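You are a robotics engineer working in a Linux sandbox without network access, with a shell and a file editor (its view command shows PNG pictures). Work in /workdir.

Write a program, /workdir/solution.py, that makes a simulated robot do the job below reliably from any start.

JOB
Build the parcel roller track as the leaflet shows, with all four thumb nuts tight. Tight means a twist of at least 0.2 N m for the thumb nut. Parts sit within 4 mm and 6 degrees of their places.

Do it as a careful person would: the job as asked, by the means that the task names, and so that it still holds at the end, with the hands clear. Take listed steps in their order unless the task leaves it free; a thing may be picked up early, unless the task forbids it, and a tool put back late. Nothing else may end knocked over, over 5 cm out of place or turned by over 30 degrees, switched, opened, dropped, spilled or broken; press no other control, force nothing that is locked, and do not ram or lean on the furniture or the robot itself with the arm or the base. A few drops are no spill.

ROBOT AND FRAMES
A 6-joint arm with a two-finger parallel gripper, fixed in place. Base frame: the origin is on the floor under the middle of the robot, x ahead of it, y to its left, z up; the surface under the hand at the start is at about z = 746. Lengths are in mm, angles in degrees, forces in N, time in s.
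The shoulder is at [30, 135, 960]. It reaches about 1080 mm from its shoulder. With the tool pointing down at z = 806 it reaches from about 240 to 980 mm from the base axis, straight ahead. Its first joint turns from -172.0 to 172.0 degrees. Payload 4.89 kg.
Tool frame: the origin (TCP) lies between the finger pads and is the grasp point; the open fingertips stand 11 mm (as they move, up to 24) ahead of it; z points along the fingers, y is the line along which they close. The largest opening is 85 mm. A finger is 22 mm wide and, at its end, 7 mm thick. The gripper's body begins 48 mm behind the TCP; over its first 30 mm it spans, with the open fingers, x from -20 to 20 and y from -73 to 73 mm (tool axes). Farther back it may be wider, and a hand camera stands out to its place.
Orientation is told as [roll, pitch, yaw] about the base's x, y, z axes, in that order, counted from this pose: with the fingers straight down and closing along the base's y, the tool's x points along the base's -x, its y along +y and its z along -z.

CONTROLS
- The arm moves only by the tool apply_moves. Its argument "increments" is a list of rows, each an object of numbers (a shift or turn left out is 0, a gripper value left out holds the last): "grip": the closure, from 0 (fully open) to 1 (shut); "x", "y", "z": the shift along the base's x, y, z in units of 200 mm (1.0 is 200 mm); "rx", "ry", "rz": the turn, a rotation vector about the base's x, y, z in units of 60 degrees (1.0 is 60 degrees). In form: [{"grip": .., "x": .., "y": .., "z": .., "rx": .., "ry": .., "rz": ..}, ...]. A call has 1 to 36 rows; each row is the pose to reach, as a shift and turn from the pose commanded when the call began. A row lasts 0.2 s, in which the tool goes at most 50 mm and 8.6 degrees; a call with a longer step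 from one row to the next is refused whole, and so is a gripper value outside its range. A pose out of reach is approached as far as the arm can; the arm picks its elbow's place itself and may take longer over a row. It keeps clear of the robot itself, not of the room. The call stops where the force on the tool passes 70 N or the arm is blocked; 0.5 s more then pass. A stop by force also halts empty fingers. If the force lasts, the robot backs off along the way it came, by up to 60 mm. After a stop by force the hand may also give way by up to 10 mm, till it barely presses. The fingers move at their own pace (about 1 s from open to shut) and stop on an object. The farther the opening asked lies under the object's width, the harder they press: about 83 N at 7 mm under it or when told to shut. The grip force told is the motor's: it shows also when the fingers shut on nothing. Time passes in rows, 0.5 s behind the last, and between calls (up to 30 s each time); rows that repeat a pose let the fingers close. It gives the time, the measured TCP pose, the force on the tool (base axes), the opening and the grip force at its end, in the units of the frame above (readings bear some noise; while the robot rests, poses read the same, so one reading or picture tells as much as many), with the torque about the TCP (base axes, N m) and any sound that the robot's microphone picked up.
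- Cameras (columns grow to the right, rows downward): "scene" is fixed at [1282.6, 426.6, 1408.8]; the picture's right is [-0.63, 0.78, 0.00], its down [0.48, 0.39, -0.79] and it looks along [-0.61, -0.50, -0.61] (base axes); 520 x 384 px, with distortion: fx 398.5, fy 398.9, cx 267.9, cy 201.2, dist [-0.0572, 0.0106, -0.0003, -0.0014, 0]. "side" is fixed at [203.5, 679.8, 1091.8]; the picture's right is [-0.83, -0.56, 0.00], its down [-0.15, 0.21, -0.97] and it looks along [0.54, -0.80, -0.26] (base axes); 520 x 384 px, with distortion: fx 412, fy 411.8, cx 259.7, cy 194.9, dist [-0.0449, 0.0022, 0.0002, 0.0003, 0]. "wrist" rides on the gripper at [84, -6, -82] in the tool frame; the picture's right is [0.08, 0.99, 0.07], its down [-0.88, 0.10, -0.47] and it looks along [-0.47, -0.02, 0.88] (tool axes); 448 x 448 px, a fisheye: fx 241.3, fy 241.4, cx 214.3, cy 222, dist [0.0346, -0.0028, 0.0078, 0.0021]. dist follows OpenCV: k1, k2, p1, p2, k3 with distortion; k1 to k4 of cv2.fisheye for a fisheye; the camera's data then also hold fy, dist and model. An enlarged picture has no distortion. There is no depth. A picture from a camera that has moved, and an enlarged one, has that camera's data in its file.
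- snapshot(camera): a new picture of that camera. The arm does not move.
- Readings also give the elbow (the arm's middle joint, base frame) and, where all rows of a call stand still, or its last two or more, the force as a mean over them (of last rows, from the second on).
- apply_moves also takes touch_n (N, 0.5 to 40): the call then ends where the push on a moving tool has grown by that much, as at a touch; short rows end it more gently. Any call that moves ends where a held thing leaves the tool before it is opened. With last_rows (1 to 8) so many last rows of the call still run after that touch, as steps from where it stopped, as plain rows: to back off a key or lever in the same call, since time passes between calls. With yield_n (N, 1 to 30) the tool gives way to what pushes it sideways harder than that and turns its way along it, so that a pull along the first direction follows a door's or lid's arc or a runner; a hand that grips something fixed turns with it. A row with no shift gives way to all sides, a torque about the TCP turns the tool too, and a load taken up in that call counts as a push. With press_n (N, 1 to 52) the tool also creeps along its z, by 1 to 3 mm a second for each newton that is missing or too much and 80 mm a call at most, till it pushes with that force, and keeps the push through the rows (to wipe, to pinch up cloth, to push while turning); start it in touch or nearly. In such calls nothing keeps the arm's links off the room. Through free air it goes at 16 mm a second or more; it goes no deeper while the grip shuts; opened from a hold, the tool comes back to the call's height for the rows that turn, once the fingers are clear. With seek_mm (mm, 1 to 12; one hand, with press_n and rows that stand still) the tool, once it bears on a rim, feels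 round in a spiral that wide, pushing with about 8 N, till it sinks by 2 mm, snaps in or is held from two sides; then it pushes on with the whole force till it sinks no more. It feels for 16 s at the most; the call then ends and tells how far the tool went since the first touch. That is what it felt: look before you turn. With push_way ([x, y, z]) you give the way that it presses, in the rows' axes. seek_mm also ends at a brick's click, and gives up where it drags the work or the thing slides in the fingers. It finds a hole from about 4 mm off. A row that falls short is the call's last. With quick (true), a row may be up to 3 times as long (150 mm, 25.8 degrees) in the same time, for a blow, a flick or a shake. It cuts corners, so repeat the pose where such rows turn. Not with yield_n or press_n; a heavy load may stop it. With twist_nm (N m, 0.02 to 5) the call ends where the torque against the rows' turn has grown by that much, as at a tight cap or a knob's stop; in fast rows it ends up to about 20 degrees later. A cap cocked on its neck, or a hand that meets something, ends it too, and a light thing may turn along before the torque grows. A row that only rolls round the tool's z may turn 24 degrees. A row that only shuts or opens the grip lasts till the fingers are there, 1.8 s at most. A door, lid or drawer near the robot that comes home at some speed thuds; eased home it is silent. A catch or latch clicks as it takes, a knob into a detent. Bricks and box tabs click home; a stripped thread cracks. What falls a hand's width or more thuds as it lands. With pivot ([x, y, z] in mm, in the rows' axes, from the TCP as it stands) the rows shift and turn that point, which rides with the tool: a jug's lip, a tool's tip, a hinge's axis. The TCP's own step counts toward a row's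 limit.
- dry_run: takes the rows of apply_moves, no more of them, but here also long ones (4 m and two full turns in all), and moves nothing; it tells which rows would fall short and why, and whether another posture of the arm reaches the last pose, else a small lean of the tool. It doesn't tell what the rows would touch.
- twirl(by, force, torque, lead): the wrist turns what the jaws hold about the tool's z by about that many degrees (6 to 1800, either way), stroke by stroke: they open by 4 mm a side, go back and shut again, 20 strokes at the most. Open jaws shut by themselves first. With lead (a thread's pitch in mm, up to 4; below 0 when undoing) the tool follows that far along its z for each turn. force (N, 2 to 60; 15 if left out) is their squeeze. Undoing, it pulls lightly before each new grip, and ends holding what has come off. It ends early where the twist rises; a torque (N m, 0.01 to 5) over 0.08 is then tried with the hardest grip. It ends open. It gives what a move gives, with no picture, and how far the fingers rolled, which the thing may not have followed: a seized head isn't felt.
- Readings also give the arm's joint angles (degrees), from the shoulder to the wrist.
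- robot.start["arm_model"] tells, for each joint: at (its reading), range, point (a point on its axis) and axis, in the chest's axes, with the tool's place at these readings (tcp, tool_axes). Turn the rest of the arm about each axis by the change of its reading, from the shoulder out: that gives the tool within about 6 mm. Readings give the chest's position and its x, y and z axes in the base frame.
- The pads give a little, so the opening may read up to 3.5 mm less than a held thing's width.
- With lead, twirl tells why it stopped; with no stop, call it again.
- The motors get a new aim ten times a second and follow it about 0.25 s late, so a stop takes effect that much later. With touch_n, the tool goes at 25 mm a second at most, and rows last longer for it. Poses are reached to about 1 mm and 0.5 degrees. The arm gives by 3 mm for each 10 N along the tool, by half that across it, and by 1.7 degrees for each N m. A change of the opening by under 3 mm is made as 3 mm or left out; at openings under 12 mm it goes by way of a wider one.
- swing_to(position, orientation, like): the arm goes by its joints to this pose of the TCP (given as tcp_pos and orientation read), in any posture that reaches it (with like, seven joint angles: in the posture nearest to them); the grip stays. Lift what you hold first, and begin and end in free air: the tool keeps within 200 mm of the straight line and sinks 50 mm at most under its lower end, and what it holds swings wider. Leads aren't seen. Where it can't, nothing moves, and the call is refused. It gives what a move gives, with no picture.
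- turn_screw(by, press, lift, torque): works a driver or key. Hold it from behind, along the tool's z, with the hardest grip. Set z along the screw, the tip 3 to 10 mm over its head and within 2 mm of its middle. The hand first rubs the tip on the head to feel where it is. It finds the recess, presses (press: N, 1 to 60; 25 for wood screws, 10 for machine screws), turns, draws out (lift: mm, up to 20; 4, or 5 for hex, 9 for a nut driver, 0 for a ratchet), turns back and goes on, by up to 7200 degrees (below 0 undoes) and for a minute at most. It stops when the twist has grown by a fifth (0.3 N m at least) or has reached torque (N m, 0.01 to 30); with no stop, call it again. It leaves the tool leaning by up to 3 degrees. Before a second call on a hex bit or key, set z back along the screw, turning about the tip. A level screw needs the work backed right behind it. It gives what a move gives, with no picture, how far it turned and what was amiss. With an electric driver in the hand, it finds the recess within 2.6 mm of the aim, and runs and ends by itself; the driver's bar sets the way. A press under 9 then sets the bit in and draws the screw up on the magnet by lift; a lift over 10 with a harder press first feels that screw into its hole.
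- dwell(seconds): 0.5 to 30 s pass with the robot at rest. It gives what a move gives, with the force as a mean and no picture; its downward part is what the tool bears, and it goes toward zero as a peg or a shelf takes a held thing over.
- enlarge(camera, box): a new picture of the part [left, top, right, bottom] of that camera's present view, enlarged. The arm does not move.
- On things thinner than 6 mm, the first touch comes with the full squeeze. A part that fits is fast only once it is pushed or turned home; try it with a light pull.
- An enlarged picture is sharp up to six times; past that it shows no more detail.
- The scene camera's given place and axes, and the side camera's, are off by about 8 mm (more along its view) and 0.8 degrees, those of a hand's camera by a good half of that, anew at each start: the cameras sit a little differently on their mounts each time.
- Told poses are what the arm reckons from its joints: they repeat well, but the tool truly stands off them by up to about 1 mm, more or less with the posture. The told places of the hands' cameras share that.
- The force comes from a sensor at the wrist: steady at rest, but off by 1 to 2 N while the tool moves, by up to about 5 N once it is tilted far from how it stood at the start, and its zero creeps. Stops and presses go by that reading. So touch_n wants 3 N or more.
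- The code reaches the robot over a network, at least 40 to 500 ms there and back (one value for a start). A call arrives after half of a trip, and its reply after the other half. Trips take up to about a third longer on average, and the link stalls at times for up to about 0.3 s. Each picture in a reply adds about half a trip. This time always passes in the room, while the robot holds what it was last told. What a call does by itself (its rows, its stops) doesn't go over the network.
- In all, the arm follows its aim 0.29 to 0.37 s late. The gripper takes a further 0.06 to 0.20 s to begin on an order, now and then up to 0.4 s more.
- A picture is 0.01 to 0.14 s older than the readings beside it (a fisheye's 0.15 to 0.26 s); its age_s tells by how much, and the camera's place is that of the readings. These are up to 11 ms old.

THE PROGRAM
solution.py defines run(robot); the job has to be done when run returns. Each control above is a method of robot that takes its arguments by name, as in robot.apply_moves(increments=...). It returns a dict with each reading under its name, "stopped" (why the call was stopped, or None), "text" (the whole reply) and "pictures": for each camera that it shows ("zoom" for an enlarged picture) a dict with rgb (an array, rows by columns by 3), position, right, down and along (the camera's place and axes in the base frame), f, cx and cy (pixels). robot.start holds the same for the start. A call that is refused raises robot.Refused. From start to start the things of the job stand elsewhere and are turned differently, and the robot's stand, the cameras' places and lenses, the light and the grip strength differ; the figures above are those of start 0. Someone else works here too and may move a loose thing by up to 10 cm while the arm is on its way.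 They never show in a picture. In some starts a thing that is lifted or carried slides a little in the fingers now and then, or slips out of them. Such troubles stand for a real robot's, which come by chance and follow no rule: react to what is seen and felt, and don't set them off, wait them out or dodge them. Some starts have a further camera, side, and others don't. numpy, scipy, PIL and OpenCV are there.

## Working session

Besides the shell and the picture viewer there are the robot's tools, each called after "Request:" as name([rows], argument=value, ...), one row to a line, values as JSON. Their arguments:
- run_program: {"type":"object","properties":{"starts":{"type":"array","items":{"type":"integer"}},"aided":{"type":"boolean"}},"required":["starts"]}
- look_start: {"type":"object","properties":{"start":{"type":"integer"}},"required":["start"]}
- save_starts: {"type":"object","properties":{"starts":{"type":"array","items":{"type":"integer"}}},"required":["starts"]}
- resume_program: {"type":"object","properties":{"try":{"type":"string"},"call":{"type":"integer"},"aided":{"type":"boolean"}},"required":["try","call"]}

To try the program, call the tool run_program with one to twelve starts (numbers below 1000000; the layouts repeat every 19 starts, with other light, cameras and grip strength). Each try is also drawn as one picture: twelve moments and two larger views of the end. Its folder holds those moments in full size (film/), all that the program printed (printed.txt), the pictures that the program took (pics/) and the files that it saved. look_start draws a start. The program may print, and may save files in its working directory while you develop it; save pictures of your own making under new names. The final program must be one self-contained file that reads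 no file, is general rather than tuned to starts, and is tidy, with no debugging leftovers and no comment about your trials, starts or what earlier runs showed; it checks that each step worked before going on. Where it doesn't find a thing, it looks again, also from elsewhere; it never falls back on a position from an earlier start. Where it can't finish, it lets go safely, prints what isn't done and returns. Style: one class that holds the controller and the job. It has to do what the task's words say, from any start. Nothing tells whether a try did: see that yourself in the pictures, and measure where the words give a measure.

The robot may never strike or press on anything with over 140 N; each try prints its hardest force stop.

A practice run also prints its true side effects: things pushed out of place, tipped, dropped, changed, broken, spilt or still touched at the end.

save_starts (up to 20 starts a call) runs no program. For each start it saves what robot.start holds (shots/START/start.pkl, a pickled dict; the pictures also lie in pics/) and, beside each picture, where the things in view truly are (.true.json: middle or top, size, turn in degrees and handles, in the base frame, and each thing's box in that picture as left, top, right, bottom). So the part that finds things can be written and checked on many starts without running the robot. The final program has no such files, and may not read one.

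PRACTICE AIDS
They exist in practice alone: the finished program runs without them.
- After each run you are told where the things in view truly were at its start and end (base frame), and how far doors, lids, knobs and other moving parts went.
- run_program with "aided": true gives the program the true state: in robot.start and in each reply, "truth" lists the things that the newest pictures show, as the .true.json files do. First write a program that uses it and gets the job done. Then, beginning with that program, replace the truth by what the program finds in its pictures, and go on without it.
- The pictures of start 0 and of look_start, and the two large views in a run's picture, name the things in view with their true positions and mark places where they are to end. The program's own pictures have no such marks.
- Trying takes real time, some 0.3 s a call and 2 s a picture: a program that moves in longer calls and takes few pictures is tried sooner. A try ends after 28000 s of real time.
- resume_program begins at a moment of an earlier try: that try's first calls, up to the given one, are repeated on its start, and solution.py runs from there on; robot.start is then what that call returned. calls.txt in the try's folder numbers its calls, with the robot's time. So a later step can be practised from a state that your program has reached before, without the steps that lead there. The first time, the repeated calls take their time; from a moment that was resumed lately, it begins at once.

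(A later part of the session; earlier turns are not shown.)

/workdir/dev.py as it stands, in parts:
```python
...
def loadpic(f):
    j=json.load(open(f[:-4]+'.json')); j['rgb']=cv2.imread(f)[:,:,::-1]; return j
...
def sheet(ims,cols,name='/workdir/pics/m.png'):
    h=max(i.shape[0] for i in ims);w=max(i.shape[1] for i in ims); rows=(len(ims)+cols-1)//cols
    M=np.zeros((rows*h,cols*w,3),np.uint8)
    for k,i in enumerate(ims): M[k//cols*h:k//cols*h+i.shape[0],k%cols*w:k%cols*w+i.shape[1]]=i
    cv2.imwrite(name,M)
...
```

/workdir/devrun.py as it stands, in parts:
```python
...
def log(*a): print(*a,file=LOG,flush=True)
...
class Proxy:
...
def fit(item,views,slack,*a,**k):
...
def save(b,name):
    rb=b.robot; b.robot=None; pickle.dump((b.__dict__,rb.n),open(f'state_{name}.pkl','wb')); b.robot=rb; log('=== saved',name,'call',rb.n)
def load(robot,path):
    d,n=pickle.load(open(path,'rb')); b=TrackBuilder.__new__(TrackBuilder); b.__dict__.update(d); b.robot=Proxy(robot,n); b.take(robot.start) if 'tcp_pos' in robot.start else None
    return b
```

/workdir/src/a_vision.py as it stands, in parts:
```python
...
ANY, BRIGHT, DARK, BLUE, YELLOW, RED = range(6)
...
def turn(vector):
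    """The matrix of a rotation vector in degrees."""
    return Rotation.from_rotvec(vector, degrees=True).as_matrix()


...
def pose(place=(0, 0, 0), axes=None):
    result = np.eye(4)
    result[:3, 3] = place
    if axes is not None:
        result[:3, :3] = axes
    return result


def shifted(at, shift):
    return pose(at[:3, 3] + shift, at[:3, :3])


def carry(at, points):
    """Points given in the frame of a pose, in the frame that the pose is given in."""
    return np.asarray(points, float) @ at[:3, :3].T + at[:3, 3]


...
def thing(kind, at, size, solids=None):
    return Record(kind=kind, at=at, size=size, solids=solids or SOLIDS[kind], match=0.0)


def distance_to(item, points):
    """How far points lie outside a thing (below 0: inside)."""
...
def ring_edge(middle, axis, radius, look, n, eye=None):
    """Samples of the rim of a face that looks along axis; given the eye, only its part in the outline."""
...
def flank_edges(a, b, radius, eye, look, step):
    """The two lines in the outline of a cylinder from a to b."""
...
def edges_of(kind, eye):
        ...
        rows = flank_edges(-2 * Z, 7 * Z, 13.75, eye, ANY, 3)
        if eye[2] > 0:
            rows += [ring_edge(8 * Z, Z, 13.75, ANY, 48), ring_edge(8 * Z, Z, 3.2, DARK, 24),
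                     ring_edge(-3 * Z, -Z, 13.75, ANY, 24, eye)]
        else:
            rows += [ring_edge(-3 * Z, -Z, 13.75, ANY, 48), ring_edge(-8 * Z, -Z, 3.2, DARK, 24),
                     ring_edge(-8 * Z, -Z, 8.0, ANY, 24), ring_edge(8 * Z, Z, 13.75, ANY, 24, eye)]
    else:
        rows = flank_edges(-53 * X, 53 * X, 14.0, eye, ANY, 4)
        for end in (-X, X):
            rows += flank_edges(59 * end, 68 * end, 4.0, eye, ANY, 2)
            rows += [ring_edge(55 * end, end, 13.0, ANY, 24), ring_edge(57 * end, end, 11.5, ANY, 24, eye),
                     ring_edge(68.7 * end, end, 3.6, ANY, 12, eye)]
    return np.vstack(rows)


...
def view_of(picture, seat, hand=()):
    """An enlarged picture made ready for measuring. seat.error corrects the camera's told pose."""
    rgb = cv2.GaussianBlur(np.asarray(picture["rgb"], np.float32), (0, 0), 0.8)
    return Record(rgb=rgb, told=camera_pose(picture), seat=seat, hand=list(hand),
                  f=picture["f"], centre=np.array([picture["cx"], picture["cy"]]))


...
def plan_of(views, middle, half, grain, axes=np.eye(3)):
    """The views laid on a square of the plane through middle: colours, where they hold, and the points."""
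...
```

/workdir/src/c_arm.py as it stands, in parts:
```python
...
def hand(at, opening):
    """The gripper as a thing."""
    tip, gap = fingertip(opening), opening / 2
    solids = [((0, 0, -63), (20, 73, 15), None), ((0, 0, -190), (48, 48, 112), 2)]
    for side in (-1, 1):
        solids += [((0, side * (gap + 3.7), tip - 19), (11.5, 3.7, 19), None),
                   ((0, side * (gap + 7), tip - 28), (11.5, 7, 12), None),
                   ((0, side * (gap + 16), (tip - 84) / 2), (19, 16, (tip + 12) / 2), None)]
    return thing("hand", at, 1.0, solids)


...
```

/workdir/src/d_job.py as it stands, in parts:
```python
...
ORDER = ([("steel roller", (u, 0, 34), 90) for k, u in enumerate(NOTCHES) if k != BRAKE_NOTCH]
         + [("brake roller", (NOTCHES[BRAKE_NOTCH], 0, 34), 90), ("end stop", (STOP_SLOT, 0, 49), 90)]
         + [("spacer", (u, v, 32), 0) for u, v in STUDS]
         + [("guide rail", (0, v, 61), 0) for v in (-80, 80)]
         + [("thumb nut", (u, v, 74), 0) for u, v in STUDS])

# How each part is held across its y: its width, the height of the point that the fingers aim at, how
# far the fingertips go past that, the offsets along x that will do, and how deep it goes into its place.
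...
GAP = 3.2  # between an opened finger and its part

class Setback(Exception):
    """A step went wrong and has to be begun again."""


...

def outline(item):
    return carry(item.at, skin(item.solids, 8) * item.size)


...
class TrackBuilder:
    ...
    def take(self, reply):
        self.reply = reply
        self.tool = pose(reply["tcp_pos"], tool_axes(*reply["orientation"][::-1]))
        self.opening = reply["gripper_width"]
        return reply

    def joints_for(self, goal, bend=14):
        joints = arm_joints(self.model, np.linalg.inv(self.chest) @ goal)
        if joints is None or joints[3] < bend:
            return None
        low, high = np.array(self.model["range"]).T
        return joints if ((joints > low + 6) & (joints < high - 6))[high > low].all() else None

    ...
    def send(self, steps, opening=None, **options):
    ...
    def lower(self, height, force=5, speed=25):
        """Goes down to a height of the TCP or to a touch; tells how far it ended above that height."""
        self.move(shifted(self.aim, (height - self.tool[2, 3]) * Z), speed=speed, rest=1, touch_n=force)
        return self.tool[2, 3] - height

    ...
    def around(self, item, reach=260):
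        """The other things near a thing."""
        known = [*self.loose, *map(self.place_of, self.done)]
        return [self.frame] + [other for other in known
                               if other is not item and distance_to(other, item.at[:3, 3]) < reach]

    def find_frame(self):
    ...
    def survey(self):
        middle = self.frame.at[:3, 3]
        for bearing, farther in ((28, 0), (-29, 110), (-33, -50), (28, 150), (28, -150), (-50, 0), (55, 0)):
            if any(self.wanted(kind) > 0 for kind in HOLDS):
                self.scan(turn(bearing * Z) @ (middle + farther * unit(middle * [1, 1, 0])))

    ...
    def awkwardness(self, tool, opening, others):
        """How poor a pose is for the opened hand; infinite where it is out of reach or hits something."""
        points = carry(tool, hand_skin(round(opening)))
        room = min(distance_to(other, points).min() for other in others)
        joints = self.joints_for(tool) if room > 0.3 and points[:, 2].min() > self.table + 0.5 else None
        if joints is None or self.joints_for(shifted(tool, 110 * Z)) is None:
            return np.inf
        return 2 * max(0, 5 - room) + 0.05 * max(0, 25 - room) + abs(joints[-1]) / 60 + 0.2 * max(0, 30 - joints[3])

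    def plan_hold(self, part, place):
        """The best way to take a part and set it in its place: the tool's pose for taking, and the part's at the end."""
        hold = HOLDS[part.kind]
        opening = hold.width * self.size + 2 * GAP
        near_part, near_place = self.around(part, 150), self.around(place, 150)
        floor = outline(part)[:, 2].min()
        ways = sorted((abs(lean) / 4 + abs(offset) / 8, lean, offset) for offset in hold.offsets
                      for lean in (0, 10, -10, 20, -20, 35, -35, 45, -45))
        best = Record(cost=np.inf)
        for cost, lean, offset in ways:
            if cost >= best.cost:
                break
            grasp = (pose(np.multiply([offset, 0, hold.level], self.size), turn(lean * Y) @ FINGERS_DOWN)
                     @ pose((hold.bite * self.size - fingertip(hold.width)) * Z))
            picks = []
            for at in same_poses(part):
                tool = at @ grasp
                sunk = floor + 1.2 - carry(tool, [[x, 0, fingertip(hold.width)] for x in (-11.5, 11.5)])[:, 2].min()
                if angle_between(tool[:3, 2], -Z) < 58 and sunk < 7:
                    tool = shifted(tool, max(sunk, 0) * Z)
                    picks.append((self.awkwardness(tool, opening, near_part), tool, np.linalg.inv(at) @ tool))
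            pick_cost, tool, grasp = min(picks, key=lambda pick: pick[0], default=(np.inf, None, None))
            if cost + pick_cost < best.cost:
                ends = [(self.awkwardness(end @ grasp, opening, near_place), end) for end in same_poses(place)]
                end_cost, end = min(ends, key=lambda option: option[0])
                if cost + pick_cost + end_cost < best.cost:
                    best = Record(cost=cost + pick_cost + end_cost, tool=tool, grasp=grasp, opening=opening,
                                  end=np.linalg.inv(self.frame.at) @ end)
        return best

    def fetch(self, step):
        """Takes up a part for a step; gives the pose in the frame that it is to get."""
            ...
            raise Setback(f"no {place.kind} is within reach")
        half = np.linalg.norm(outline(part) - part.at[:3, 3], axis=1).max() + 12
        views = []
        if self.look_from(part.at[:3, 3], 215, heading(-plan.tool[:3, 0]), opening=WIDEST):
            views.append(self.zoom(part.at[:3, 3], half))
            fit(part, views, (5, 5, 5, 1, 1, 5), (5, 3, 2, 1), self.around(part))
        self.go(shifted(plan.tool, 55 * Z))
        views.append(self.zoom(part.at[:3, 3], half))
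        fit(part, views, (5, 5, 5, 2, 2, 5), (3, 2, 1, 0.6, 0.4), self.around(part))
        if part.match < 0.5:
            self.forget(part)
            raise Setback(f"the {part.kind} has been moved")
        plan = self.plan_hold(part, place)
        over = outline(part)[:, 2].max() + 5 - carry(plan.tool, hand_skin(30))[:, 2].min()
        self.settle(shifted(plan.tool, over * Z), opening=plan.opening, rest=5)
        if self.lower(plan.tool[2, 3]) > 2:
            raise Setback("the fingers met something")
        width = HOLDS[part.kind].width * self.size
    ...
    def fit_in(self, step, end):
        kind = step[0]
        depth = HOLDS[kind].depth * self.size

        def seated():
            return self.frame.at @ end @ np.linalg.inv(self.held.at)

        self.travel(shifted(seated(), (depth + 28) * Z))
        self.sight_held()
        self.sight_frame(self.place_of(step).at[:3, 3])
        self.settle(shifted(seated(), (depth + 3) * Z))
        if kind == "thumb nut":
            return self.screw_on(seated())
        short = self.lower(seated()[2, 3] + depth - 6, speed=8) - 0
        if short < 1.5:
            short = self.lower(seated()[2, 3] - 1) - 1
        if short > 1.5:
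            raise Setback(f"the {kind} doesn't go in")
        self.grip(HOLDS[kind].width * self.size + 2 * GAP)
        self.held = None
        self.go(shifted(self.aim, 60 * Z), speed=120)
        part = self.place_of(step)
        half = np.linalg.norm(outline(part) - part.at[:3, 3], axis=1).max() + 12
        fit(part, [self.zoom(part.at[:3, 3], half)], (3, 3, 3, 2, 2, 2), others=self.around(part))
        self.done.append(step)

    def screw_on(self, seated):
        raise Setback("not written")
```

Request:
run_program(starts=[3,17], aided=true)

```text
start 3: the program ran to its end; ended at 192 s after 96 calls; force stops 0; side effects: none; picture: runs/011_start3/film.png
truly, at the start (base frame, mm): track frame middle [596.0, 127.0, 782.0], turned -89.0 degrees; steel roller middle [381.0, 421.0, 765.0], turned 0.0 degrees; steel roller middle [424.0, 433.0, 765.0], turned -2.0 degrees; steel roller middle [508.0, 430.0, 765.0], turned -2.0 degrees; steel roller middle [549.0, 429.0, 765.0], turned -2.0 degrees; steel roller middle [675.0, 425.0, 765.0], turned 178.0 degrees; steel roller middle [633.0, 426.0, 765.0], turned -2.0 degrees; brake roller middle [591.0, 428.0, 765.0], turned -2.0 degrees; steel roller middle [466.0, 431.0, 765.0], turned 178.0 degrees; spacer middle [470.0, -314.0, 775.0], turned 89.0 degrees; spacer middle [550.0, -311.0, 775.0], turned 119.0 degrees; spacer middle [580.0, -307.0, 775.0], turned -80.0 degrees; spacer middle [636.0, -317.0, 775.0], turned 9.0 degrees; guide rail middle [596.0, -119.0, 766.0], turned -161.0 degrees; guide rail middle [626.0, -186.0, 766.0], turned -167.0 degrees; end stop middle [727.0, -297.0, 786.0], turned 102.0 degrees
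truly, at the end (base frame, mm): track frame middle [596.0, 128.0, 782.0], turned -89.0 degrees; steel roller middle [594.0, 209.0, 777.0], turned -89.0 degrees; steel roller middle [594.0, 251.0, 777.0], turned -89.0 degrees; steel roller middle [508.0, 430.0, 765.0], turned -2.0 degrees; steel roller middle [549.0, 429.0, 765.0], turned -2.0 degrees; steel roller middle [592.0, 293.0, 777.0], turned 91.0 degrees; steel roller middle [631.0, 426.0, 765.0], turned -1.0 degrees; brake roller middle [591.0, 428.0, 765.0], turned -2.0 degrees; steel roller middle [466.0, 431.0, 765.0], turned 178.0 degrees; spacer middle [470.0, -314.0, 775.0], turned 89.0 degrees; spacer middle [550.0, -311.0, 775.0], turned 119.0 degrees; spacer middle [580.0, -307.0, 775.0], turned -80.0 degrees; spacer middle [636.0, -317.0, 775.0], turned 9.0 degrees; guide rail middle [596.0, -119.0, 766.0], turned -161.0 degrees; guide rail middle [626.0, -186.0, 766.0], turned -167.0 degrees; end stop middle [727.0, -297.0, 786.0], turned 102.0 degrees
ended: AttributeError("'types.SimpleNamespace' object has no attribute 'tool'")

start 17: the program ran to its end; ended at 145 s after 75 calls; force stops 0; side effects: the hand isn't clear of rt roller2; picture: runs/011_start17/film.png
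truly, at the start (base frame, mm): track frame middle [672.0, 24.0, 795.0], turned -93.0 degrees; steel roller middle [705.0, 320.0, 778.0], turned 6.0 degrees; steel roller middle [509.0, 299.0, 778.0], turned 6.0 degrees; steel roller middle [587.0, 308.0, 778.0], turned 6.0 degrees; steel roller middle [627.0, 312.0, 778.0], turned 6.0 degrees; steel roller middle [467.0, 312.0, 778.0], turned -176.0 degrees; steel roller middle [548.0, 304.0, 778.0], turned 6.0 degrees; brake roller middle [666.0, 316.0, 778.0], turned -174.0 degrees; steel roller middle [745.0, 324.0, 778.0], turned 6.0 degrees; spacer middle [541.0, -386.0, 788.0], turned -112.0 degrees; spacer middle [593.0, -361.0, 788.0], turned 51.0 degrees; spacer middle [495.0, -364.0, 780.0], turned 157.0 degrees; spacer middle [678.0, -406.0, 788.0], turned 88.0 degrees; guide rail middle [726.0, -239.0, 779.0], turned 172.0 degrees; guide rail middle [719.0, -296.0, 779.0], turned 175.0 degrees; end stop middle [776.0, -418.0, 798.0], turned 80.0 degrees
truly, at the end (base frame, mm): track frame middle [672.0, 24.0, 795.0], turned -93.0 degrees; steel roller middle [707.0, 320.0, 779.0], turned 6.0 degrees; steel roller middle [678.0, 140.0, 790.0], turned -93.0 degrees; steel roller middle [587.0, 308.0, 778.0], turned 6.0 degrees; steel roller middle [628.0, 312.0, 779.0], turned 6.0 degrees; steel roller middle [681.0, 180.0, 790.0], turned -93.0 degrees; steel roller middle [551.0, 304.0, 779.0], turned 6.0 degrees; brake roller middle [668.0, 316.0, 778.0], turned -174.0 degrees; steel roller middle [746.0, 325.0, 779.0], turned 6.0 degrees; spacer middle [541.0, -386.0, 788.0], turned -112.0 degrees; spacer middle [593.0, -361.0, 788.0], turned 51.0 degrees; spacer middle [495.0, -364.0, 780.0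], turned 157.0 degrees; spacer middle [678.0, -406.0, 788.0], turned 88.0 degrees; guide rail middle [726.0, -239.0, 779.0], turned 172.0 degrees; guide rail middle [719.0, -296.0, 779.0], turned 175.0 degrees; end stop middle [776.0, -418.0, 798.0], turned 80.0 degrees
ended: Setback('the fingers met something')
```

```bash
cd /workdir && sed -n '/STEP 0/,$p' runs/011_start17/log.txt | grep -E "fetch|fit" | grep -v "fit_in [0-9]" | cut -c1-200;  sed -n '/STEP 0/,$p' runs/011_start3/log.txt | grep -E "grip<fetch|fit[0-9]" | cut -c1-200; ls runs/011_start17/ov runs/011_start3/ov
```

```text
   fit30 fetch steel roller m0.84/108 sc0.78 at[466.8, 311.6, 777.7] d[0.05, -0.16, 1.03] a[0.1, 0.0, 0.0]
#33 t71 go<fetch 5r d[1.8, -62.1, -54.3]  p[465.6, 311.5, 850.5] o[-0.1, 0.1, 94.0] F[-0.2, -0.1, 0.4] T[0.02, -0.04, 0.02] w85.3 g0.0 
   fit31 fetch steel roller m0.81/199 sc0.78 at[466.7, 311.5, 777.7] d[-0.08, -0.09, 0.02] a[0.7, 0.1, -0.0]
#35 t74 go<settle<fetch 6r d[-0.0, -0.5, -30.3]  p[466.5, 310.7, 820.2] o[0.0, -0.8, 94.1] F[-0.2, -0.4, 0.1] T[0.06, -0.04, 0.01] w32.4 g0.1 
#36 t75 go<settle<fetch 2r d[0.3, 0.5, 0.2]  p[466.5, 310.8, 820.2] o[0.0, -0.8, 94.1] F[-0.6, 0.0, -0.2] T[0.01, -0.08, 0.01] w32.4 g0.0 
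#37 t77 lower<fetch 6r d[0.0, 0.0, -23.5] {'touch_n': 5} p[466.4, 310.8, 797.3] o[0.0, -0.8, 94.0] F[-2.5, -1.2, 2.4] T[0.03, -0.04, 0.0] w32.4 g0.0 
#38 t79 grip<fetch<<module> 3r d[0.0, 0.0, 0.0]  p[466.4, 310.8, 797.4] o[0.0, -0.7, 94.0] F[0.0, -0.4, 0.9] T[0.07, 0.0, 0.01] w25.9 g58.1 
#39 t80 go<fetch 2r d[0.0, 0.0, 25.0]  p[466.6, 311.2, 821.7] o[0.0, -0.7, 94.0] F[0.8, 0.1, -1.1] T[-0.01, 0.1, 0.0] w25.9 g58.0 
   fit32 sight_held steel roller m0.80/82 sc0.00 at[679.6, 177.9, 832.1] d[0.17, 0.22, 0.34] a[0.0, 0.3, 0.0]
   fit33 sight_frame frame m0.95/176 sc0.00 at[670.5, 23.6, 757.7] d[-1.0, -0.07, -0.0] a[0.0, 0.0, -0.0]
#47 t93 grip<fit_in<<module> 3r d[0.0, 0.0, 0.0]  p[679.6, 178.5, 807.9] o[-0.1, -0.2, -2.7] F[-0.1, -0.8, 0.3] T[0.13, -0.03, 0.02] w32.8 g0.1 
   fit34 fit_in steel roller m0.93/88 sc0.00 at[679.8, 178.7, 789.5] d[1.01, 0.12, -0.16] a[0.0, 0.8, 0.3]
   fit35 fetch steel roller m0.72/108 sc0.77 at[509.1, 298.5, 775.9] d[1.23, 0.13, 0.11] a[-0.1, -0.0, 0.0]
#52 t105 go<fetch 5r d[3.8, -62.0, -54.3]  p[507.7, 298.0, 849.7] o[0.0, 0.0, 95.8] F[-0.1, -0.5, 0.0] T[0.07, -0.01, 0.0] w85.3 g0.1 
   fit36 fetch steel roller m0.84/196 sc0.77 at[509.0, 299.0, 778.0] d[-0.03, 0.46, 2.14] a[0.7, 0.1, 0.0]
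#54 t108 go<settle<fetch 6r d[1.2, 0.4, -29.4]  p[508.3, 298.8, 820.8] o[-0.1, -0.8, 95.8] F[0.1, -0.4, 0.4] T[0.05, 0.0, 0.0] w32.8 g0.0 
#55 t109 go<settle<fetch 2r d[0.7, -0.0, -0.4]  p[509.4, 298.0, 819.8] o[0.3, -0.5, 95.8] F[-0.2, -0.3, 0.3] T[0.04, -0.04, 0.0] w32.8 g0.0 
#56 t111 lower<fetch 6r d[0.0, 0.0, -22.8] {'touch_n': 5} p[509.1, 298.4, 796.7] o[0.3, -0.5, 95.8] F[-2.2, -0.5, 1.0] T[0.06, 0.03, 0.02] w32.4 g0.1 
#57 t113 grip<fetch<<module> 3r d[0.0, 0.0, 0.0]  p[509.4, 298.4, 797.0] o[0.3, -0.6, 95.8] F[-0.2, -0.5, 0.6] T[0.13, 0.01, 0.03] w25.9 g57.5 
#58 t114 go<fetch 2r d[0.0, 0.0, 25.0]  p[509.1, 298.2, 822.0] o[0.3, -0.5, 95.8] F[-0.1, 0.0, -0.7] T[0.01, -0.02, 0.0] w25.9 g57.8 
   fit37 sight_held steel roller m0.87/85 sc0.00 at[676.8, 139.4, 832.5] d[-0.33, 0.29, -0.14] a[-0.0, -0.1, 0.2]
   fit38 sight_frame frame m0.79/231 sc0.00 at[670.7, 23.7, 757.7] d[0.13, 0.08, 0.01] a[0.0, 0.0, 0.0]
#66 t128 grip<fit_in<<module> 3r d[0.0, 0.0, 0.0]  p[676.6, 138.4, 808.3] o[-0.1, -0.1, -3.0] F[-0.4, -3.0, 1.2] T[0.06, -0.01, -0.01] w32.4 g0.1 
   fit39 fit_in steel roller m0.75/88 sc0.00 at[678.1, 139.4, 786.8] d[1.31, 0.14, -2.89] a[-0.1, -1.1, 0.5]
   fit40 fetch steel roller m0.81/108 sc0.81 at[627.2, 311.1, 778.0] d[0.75, -0.31, -0.4] a[0.1, 0.0, 0.1]
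#71 t139 go<fetch 5r d[3.8, -62.0, -54.3]  p[626.6, 311.1, 852.4] o[-0.1, 0.0, 95.8] F[0.4, -0.2, 0.0] T[0.05, 0.05, -0.01] w85.0 g0.0 
   fit41 fetch steel roller m0.79/202 sc0.81 at[627.2, 310.9, 777.8] d[0.01, -0.19, -0.24] a[1.0, 0.1, -0.0]
#73 t142 go<settle<fetch 6r d[0.8, -0.8, -31.8]  p[626.6, 310.0, 820.1] o[-0.1, -1.1, 95.8] F[-0.7, 0.3, 0.3] T[-0.04, -0.1, 0.01] w32.8 g0.1 
#74 t143 go<settle<fetch 2r d[0.7, 0.5, 0.5]  p[627.3, 310.6, 820.9] o[-0.1, -1.1, 95.9] F[-0.7, 0.1, 0.3] T[0.0, -0.1, 0.0] w32.8 g0.0 
#75 t145 lower<fetch 6r d[0.0, 0.0, -24.1] {'touch_n': 5} p[627.1, 310.6, 799.0] o[-0.1, -1.1, 95.8] F[-0.1, -0.1, 0.3] T[0.01, -0.01, 0.0] w32.8 g0.1 stopped in row 6: TOUCH
    end=b.fetch(step); b.end=end; save(b,f'{k}a')
  File "/workdir/src/d_job.py", line 335, in fetch
   fit34 fetch steel roller m0.85/108 sc0.87 at[674.6, 424.9, 764.2] d[-0.52, -0.3, -0.09] a[-0.0, 0.0, -0.0]
   fit35 fetch steel roller m0.85/202 sc0.87 at[674.6, 425.1, 764.2] d[-0.0, 0.16, 0.04] a[-0.8, 0.0, 0.0]
#43 t90 grip<fetch<<module> 3r d[0.0, 0.0, 0.0]  p[674.4, 425.2, 782.9] o[0.1, 0.7, 88.3] F[0.3, -0.5, 0.3] T[0.06, 0.03, 0.01] w27.6 g32.1 
   fit36 sight_held steel roller m0.88/83 sc0.00 at[592.8, 292.5, 820.4] d[-0.42, 0.38, -0.04] a[-0.0, -0.8, 0.1]
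   fit37 sight_frame frame m0.90/166 sc0.00 at[595.8, 127.9, 742.8] d[-0.29, 0.1, 0.0] a[0.0, 0.0, 0.0]
   fit38 fit_in steel roller m0.95/95 sc0.00 at[592.1, 292.7, 777.0] d[-0.17, 0.3, 0.35] a[-0.0, 0.3, 0.0]
   fit39 fetch steel roller m0.81/108 sc0.81 at[423.4, 432.7, 764.6] d[-0.28, -0.19, 0.38] a[-0.0, 0.0, 0.0]
   fit40 fetch steel roller m0.83/204 sc0.81 at[423.5, 432.7, 764.8] d[0.06, -0.04, 0.14] a[0.4, -0.0, -0.0]
#62 t128 grip<fetch<<module> 3r d[0.0, 0.0, 0.0]  p[423.1, 432.4, 783.9] o[-0.2, -0.1, 88.6] F[0.6, -0.2, 0.0] T[0.04, 0.09, 0.02] w27.6 g31.7 
   fit41 sight_held steel roller m0.94/90 sc0.00 at[593.0, 251.1, 820.5] d[0.13, 0.21, 0.25] a[0.0, -0.1, 0.0]
   fit42 sight_frame frame m0.97/198 sc0.00 at[595.8, 127.7, 742.8] d[-0.06, -0.2, 0.03] a[0.0, 0.0, -0.0]
   fit43 fit_in steel roller m0.65/92 sc0.00 at[594.4, 250.4, 775.1] d[1.26, 0.11, -1.61] a[0.0, -0.7, 0.4]
   fit44 fetch steel roller m0.75/105 sc0.77 at[379.9, 421.4, 762.4] d[-0.64, -0.08, -1.3] a[0.2, 0.0, 0.1]
   fit45 fetch steel roller m0.87/198 sc0.77 at[380.0, 420.7, 764.7] d[0.09, -0.71, 2.26] a[0.3, 0.0, 0.1]
#81 t164 grip<fetch<<module> 3r d[0.0, 0.0, 0.0]  p[379.9, 420.7, 783.7] o[0.1, -0.2, 90.2] F[0.3, -0.7, 0.4] T[0.1, 0.07, 0.02] w27.6 g31.7 
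   fit46 sight_held steel roller m0.92/86 sc0.00 at[594.4, 208.6, 820.8] d[-0.3, 0.27, 0.27] a[0.0, -0.0, 0.1]
   fit47 sight_frame frame m0.95/195 sc0.00 at[596.0, 128.1, 742.8] d[0.23, 0.4, 0.0] a[-0.0, 0.0, -0.0]
   fit48 fit_in steel roller m0.77/87 sc0.00 at[594.2, 209.4, 773.8] d[-0.15, 0.56, -2.9] a[0.0, -1.7, 0.7]
   fit49 fetch steel roller m0.82/108 sc0.87 at[630.9, 426.6, 764.4] d[-2.46, 0.1, 0.53] a[-0.1, 0.0, 0.1]
   fit50 fetch steel roller m0.84/202 sc0.87 at[630.9, 426.5, 764.5] d[0.0, -0.08, 0.16] a[0.6, -0.0, 0.0]
runs/011_start17/ov:
001.jpg
002.jpg
003.jpg
030.jpg
031.jpg
032.jpg
033.jpg
034.jpg
035.jpg
036.jpg
037.jpg
038.jpg
039.jpg
040.jpg
041.jpg

runs/011_start3/ov:
001.jpg
002.jpg
003.jpg
034.jpg
035.jpg
036.jpg
037.jpg
038.jpg
039.jpg
040.jpg
041.jpg
042.jpg
043.jpg
044.jpg
045.jpg
046.jpg
047.jpg
048.jpg
049.jpg
050.jpg
```

```bash
cd /workdir && cat > t9.py <<'E'
from dev import *
ims=[]
for run,st in (('runs/011_start3','0b'),('runs/011_start17','0b')):
    d,n=pickle.load(open(f'{run}/state_{st}.pkl','rb'))
    f=f'{run}/pics/{n:03d}_zoom.png'; v=view_of(loadpic(f),d['seat']); T=d['tool']; print(d['opening'],d['size'])
    for x in (11,):
        c,ok,P=plan_of([v],carry(T,[x,0,0]),45,0.1,T[:3,:3][:,[1,2,0]])
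        im=(255*(c/255)**0.6).astype(np.uint8)[:,:,::-1].copy()
        for k in range(-40,45,5):
            p=int((k+45)*10); col=(0,255,255) if k%10==0 else (0,160,0)
            im[p,::4]=col; im[::4,p]=col
            if k%10==0: cv2.putText(im,str(k),(p+2,12),0,.4,(0,0,255)); cv2.putText(im,str(k),(2,p-2),0,.4,(0,0,255))
        ims.append(im)
sheet(ims,2)
E
python t9.py
```

```text
Traceback (most recent call last):
  File "/workdir/t9.py", line 5, in <module>
    f=f'{run}/pics/{n:03d}_zoom.png'; v=view_of(loadpic(f),d['seat']); T=d['tool']; print(d['opening'],d['size'])
                                                ~~~~~~~^^^
  File "/workdir/dev.py", line 6, in loadpic
    j=json.load(open(f[:-4]+'.json')); j['rgb']=cv2.imread(f)[:,:,::-1]; return j
                ~~~~^^^^^^^^^^^^^^^^
FileNotFoundError: [Errno 2] No such file or directory: 'runs/011_start3/pics/054_zoom.json'
```

View /workdir/pics/m.png

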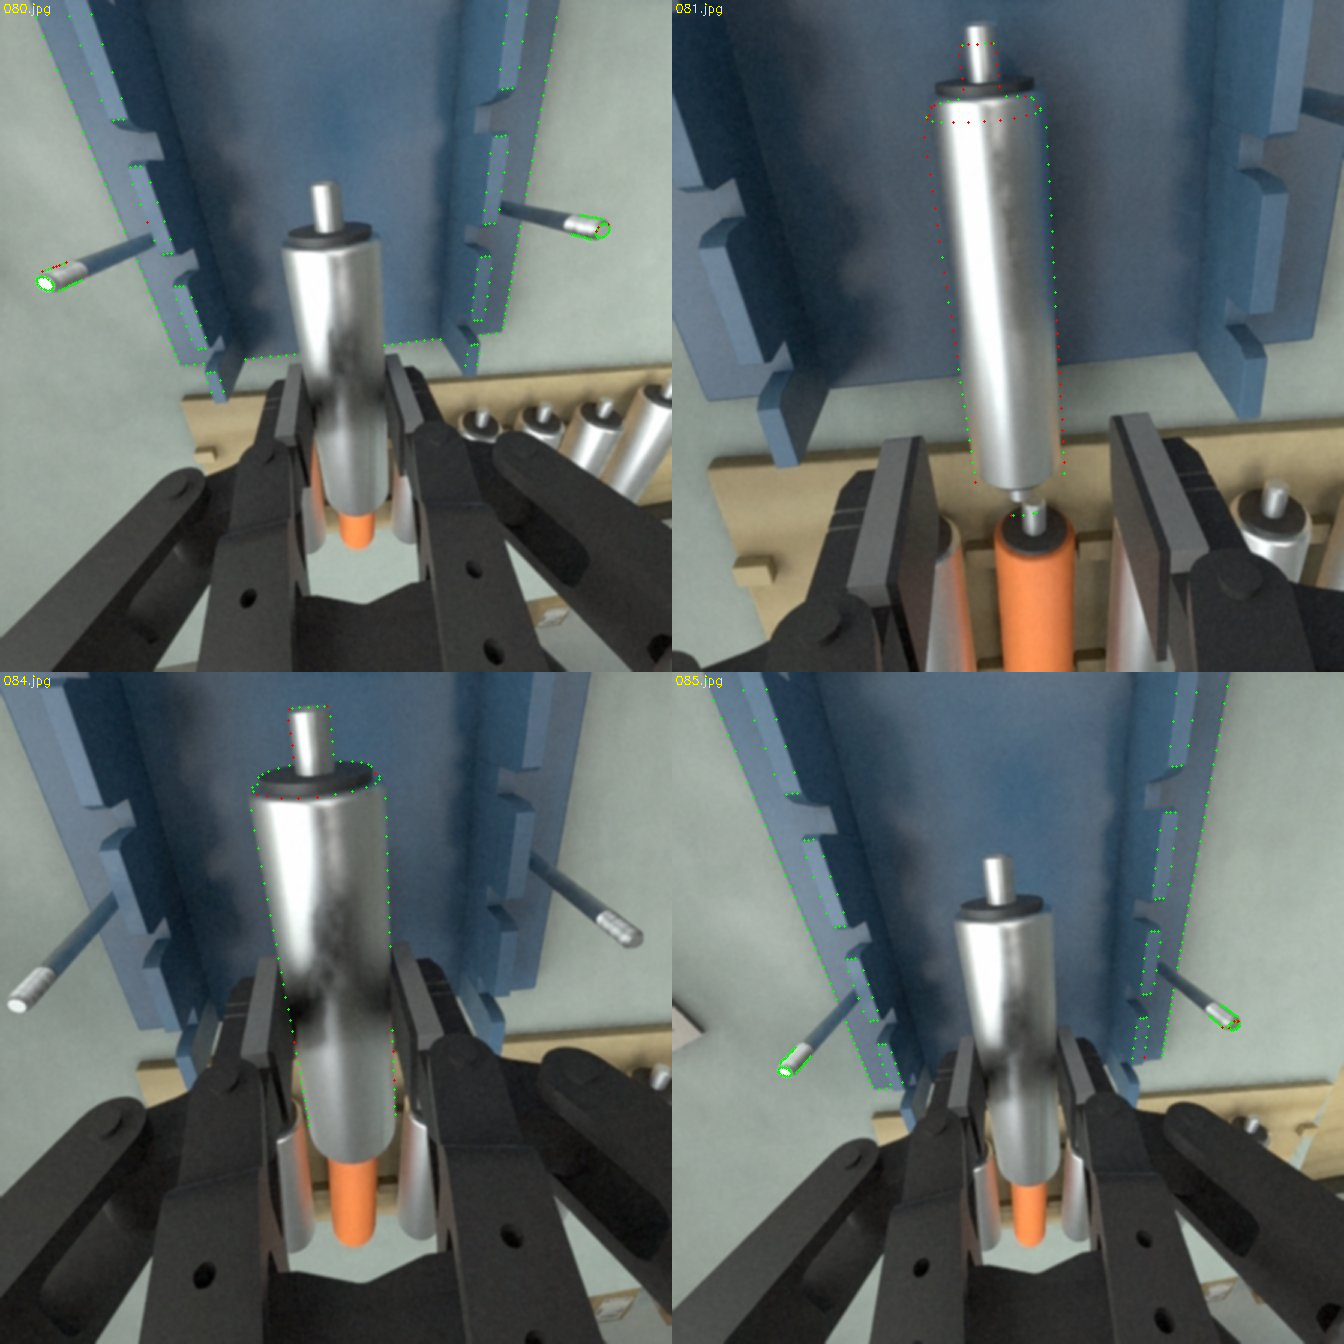

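```bash
cd /workdir && ls runs/011_start3/pics | grep png | tr '\n' ' '; ls runs/011_start3
```

```text
000_scene.png 000_side.png 000_wrist.png 002_zoom.png 005_zoom.png 006_zoom.png 008_zoom.png 009_zoom.png 012_zoom.png 013_zoom.png 016_zoom.png 017_zoom.png 019_zoom.png 020_zoom.png 023_zoom.png 024_zoom.png 026_zoom.png 028_zoom.png 029_zoom.png 030_zoom.png 033_zoom.png 034_zoom.png 035_zoom.png 036_zoom.png 039_zoom.png 040_zoom.png 041_zoom.png 042_zoom.png 045_zoom.png 047_zoom.png 057_zoom.png 058_zoom.png 067_zoom.png 070_zoom.png 072_zoom.png 081_zoom.png 082_zoom.png 090_zoom.png 093_zoom.png 095_zoom.png 103_zoom.png 104_zoom.png 113_zoom.png 115_zoom.png 117_zoom.png calls.txt
film
film.png
log.txt
ov
pics
printed.txt
solution.py
state_0a.pkl
state_0b.pkl
state_1a.pkl
state_1b.pkl
state_2a.pkl
state_2b.pkl
state_end.pkl
state_survey.pkl
```

```bash
cd /workdir && python - <<'E'
s=open('t9.py').read()
s=s.replace("f=f'{run}/pics/{n:03d}_zoom.png';","f=sorted(glob.glob(run+'/pics/*_zoom.png'))[sum('enlarge' in l for l in open(run+'/calls.txt').readlines() if l.split()[0].isdigit() and int(l.split()[0])<=n)-1];")
open('t9.py','w').write(s)
E
python t9.py
```

```text
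34.4 0.997248433231318
32.8 0.9403593905737683
```

View /workdir/pics/m.png

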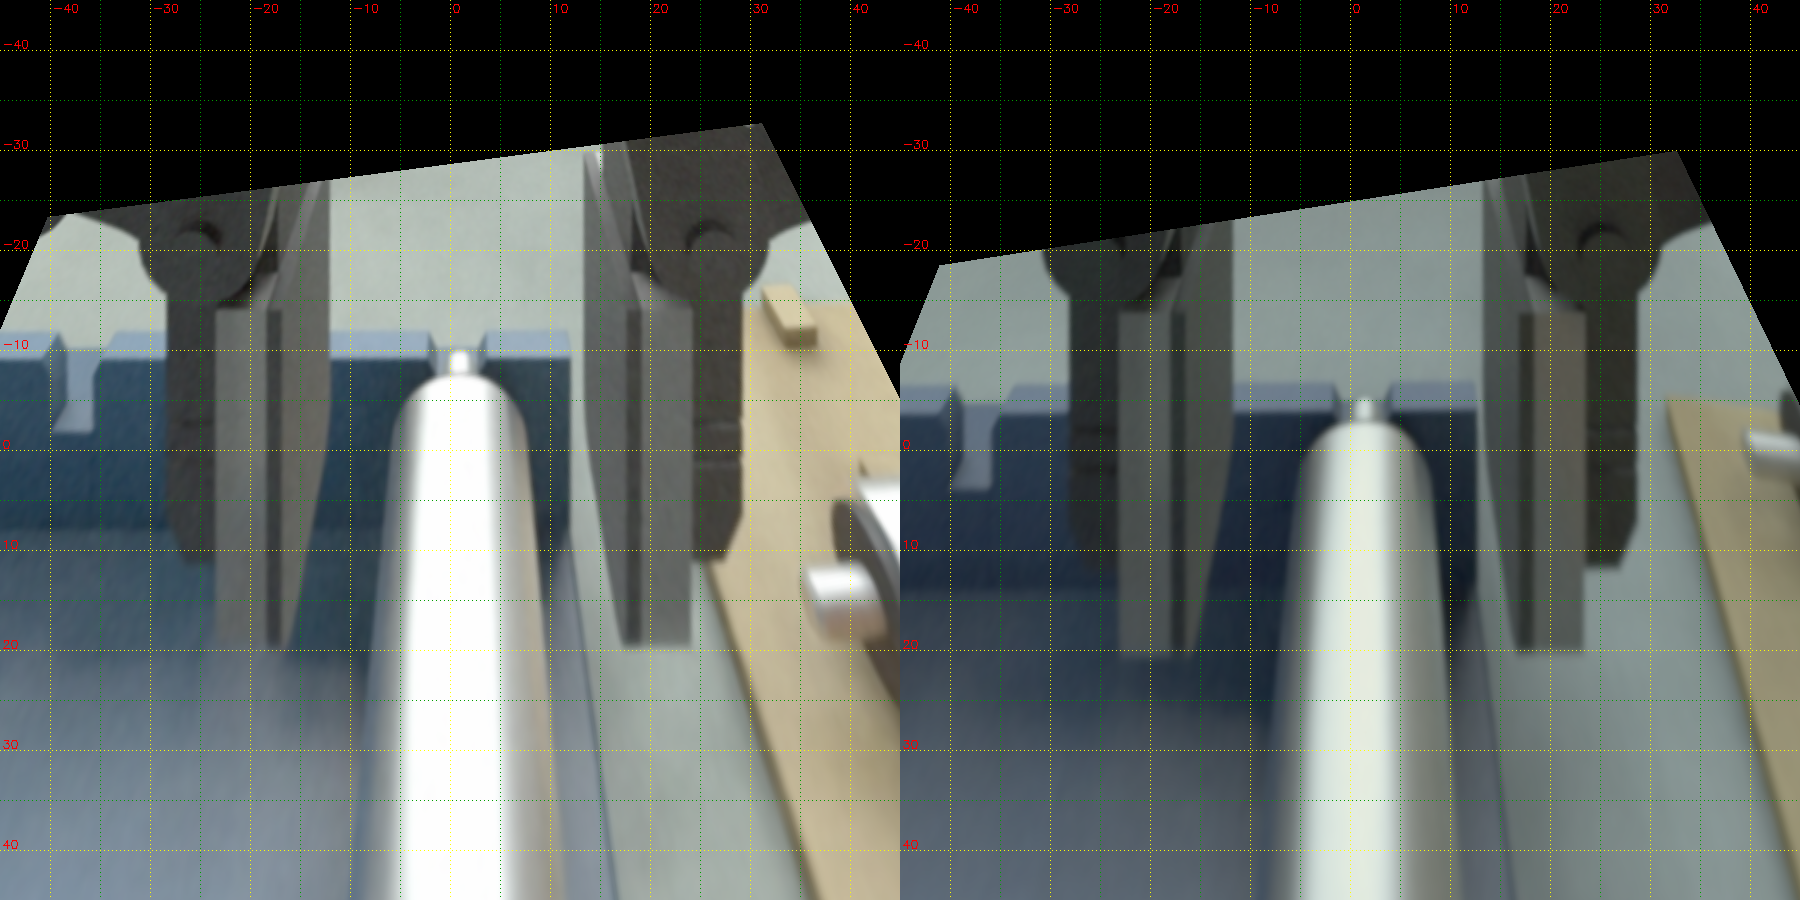

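```bash
cd /workdir && python - <<'E'
import cv2,numpy as np
a=cv2.imread('runs/011_start3/ov/040.jpg'); b=np.hstack([cv2.imread('runs/011_start3/ov/043.jpg'),cv2.imread('runs/011_start17/ov/038.jpg')])
cv2.imwrite('pics/m.png',np.vstack([a,b]))
E
```

```text
(no output)
```

View /workdir/pics/m.png

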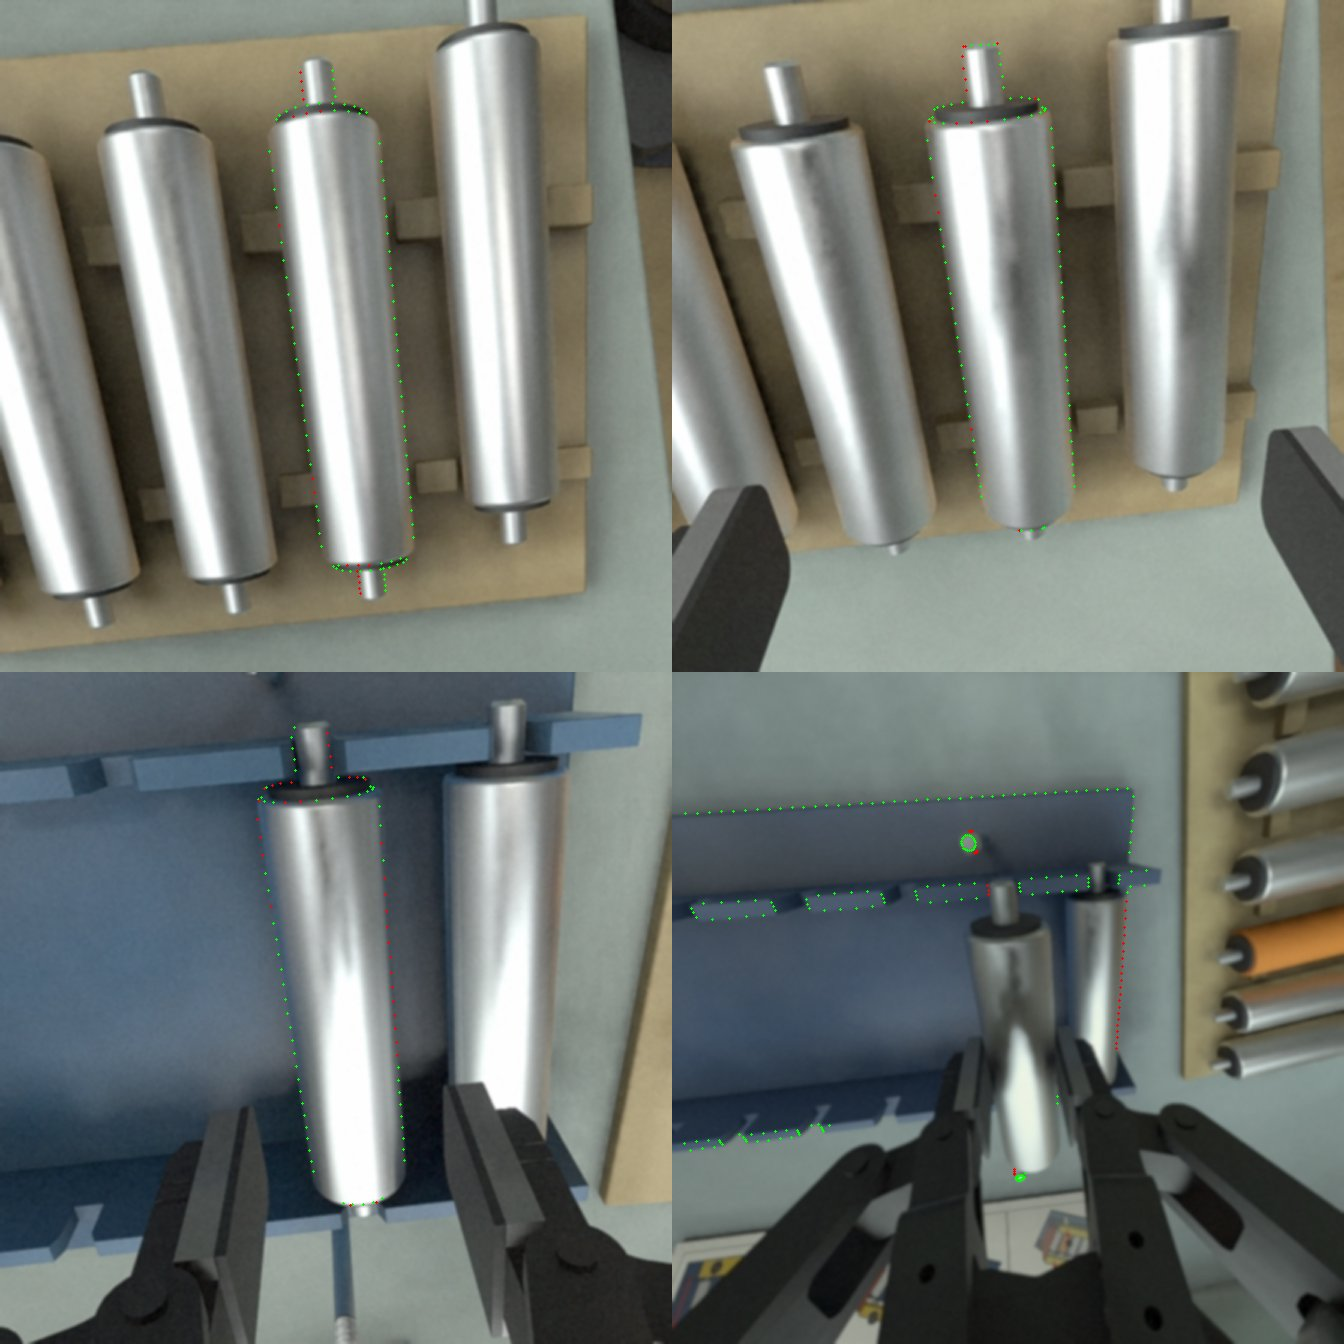

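```bash
cd /workdir && python - <<'E'
s=open('src/c_arm.py').read()
a=s.index("    solids = [((0, 0, -63)"); b=s.index('    return thing("hand"')
s=s[:a]+'''    solids = [((0, 0, -63), (20, 73, 15), None), ((0, 0, -190), (48, 48, 112), 2)]
    # The pad, the knuckle behind it and the links: half width, thickness and reach toward the tip.
    for (half, thickness, end), side in product(((11, 7, tip), (7.5, 11, tip - 7.5), (7.5, 13.3, tip - 11.5),
                                                 (19.5, 16, tip - 38), (19.5, 32, tip - 43)), (-1, 1)):
        solids.append(((0, side * (gap + thickness / 2), (end - 48) / 2), (half, thickness / 2, (end + 48) / 2), None))
'''+s[b:]
open('src/c_arm.py','w').write(s)
s=open('src/a_vision.py').read()
s=s.replace("rows = flank_edges(-53 * X, 53 * X, 14.0, eye, ANY, 4)","rows = flank_edges(-53 * X, 53 * X, 14.0, eye, ANY, 5)")
s=s.replace("[ring_edge(55 * end, end, 13.0, ANY, 24), ring_edge(57 * end, end, 11.5, ANY, 24, eye),","[ring_edge(55 * end, end, 13.0, ANY, 32), ring_edge(57 * end, end, 11.5, ANY, 40, eye),")
open('src/a_vision.py','w').write(s)
s=open('src/d_job.py').read()
a=s.index("# How each part is held"); b=s.index("class Setback")
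s=s[:a]+'''# How each part is held across its y: its width, the gap to each opened finger, the height of the point
# that the fingers aim at, how far their tips go past that, the offsets along x that will do, and how
# deep the part sinks into its place.
HOLDS = {
    "steel roller": Record(width=28, gap=1.7, level=0, bite=5, offsets=(0, -20, 20), depth=16),
    "brake roller": Record(width=28, gap=1.7, level=0, bite=5, offsets=(0, -20, 20), depth=16),
    "end stop": Record(width=6, gap=4, level=23, bite=12, offsets=(0, -25, 25, -45, 45), depth=32),
    "spacer": Record(width=18, gap=3, level=14, bite=5.5, offsets=(0,), depth=71.2),
    "guide rail": Record(width=34, gap=2.5, level=0, bite=3.8, offsets=(0, -25, 25, -50, 50), depth=23.2),
    "thumb nut": Record(width=27.5, gap=2.5, level=0, bite=4.5, offsets=(0,), depth=13.2),
}


'''+s[b:]
s=s.replace("hold.width * self.size + 2 * GAP","hold.width * self.size + 2 * hold.gap").replace("HOLDS[kind].width * self.size + 2 * GAP","HOLDS[kind].width * self.size + 2 * HOLDS[kind].gap")
s=s.replace('''        room = min(distance_to(other, points).min() for other in others)
        joints = self.joints_for(tool) if room > 0.3 and points[:, 2].min() > self.table + 0.5 else None
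        if joints is None or self.joints_for(shifted(tool, 110 * Z)) is None:
            return np.inf
        return 2 * max(0, 5 - room) + 0.05 * max(0, 25 - room) + abs(joints[-1]) / 60 + 0.2 * max(0, 30 - joints[3])''','''        room = np.array([distance_to(other, points).min() for other in others])
        joints = self.joints_for(tool) if room.min() > -2 and points[:, 2].min() > self.table + 0.5 else None
        if joints is None or self.joints_for(shifted(tool, 110 * Z)) is None:
            return np.inf
        cramped = np.interp(room, (-2, 1, 5, 25), (30, 9, 1, 0)).sum()
        return cramped + abs(joints[-1]) / 60 + 0.2 * max(0, 30 - joints[3])''')
s=s.replace('''        fit(part, views, (5, 5, 5, 2, 2, 5), (3, 2, 1, 0.6, 0.4), self.around(part))
''','''        fit(part, views, (5, 5, 5, 2, 2, 5), (3, 2, 1, 0.6), self.around(part))
        if level(part):
            fit(part, views, (5, 5, 5, 0.01, 0.01, 5), (1, 0.6, 0.4), self.around(part))
''')
s=s.replace('''def outline(item)''','''def level(item):
    """Sets a thing square to the vertical if it nearly is; tells whether it was."""
    up = item.at[2, :3]
    k = np.abs(up).argmax()
    error = np.degrees(np.cross(item.at[:3, k] * np.sign(up[k]), Z))
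    if np.linalg.norm(error) > (1 if item.kind == "guide rail" else 3):
        return False
    item.at = pose(item.at[:3, 3], turn(error) @ item.at[:3, :3])
    return True


def outline(item)''')
s=s.replace('''        raise Setback("not written")''','''        self.lower(seated[2, 3], speed=5, force=4)
        self.send([self.aim] * 3, press_n=8)
        for _ in range(3):
            self.take(self.robot.twirl(by=1800, force=15, torque=0.3, lead=1.0))
        raise Setback("not written")''')
open('src/d_job.py','w').write(s)
E
cat > solution.py <<'E'
import sys; sys.path.insert(0,'/workdir')
from devrun import *
def run(robot):
    b=TrackBuilder(Proxy(robot)); S=int(os.getcwd().split('start')[-1])
    try:
        b.find_frame(); b.survey(); save(b,'survey')
        for k,step in enumerate(ORDER):
            if S!=17 and k not in (8,9,10,13,15,16): continue
            log('STEP',k,step)
            end=b.fetch(step); b.end=end; save(b,f'{k}a')
            b.fit_in(step,end); save(b,f'{k}b')
            if S==17 and k==8: break
    except Exception as e:
        log(traceback.format_exc()); print('ended:',repr(e)); save(b,'end')
E
```

```text
(no output)
```

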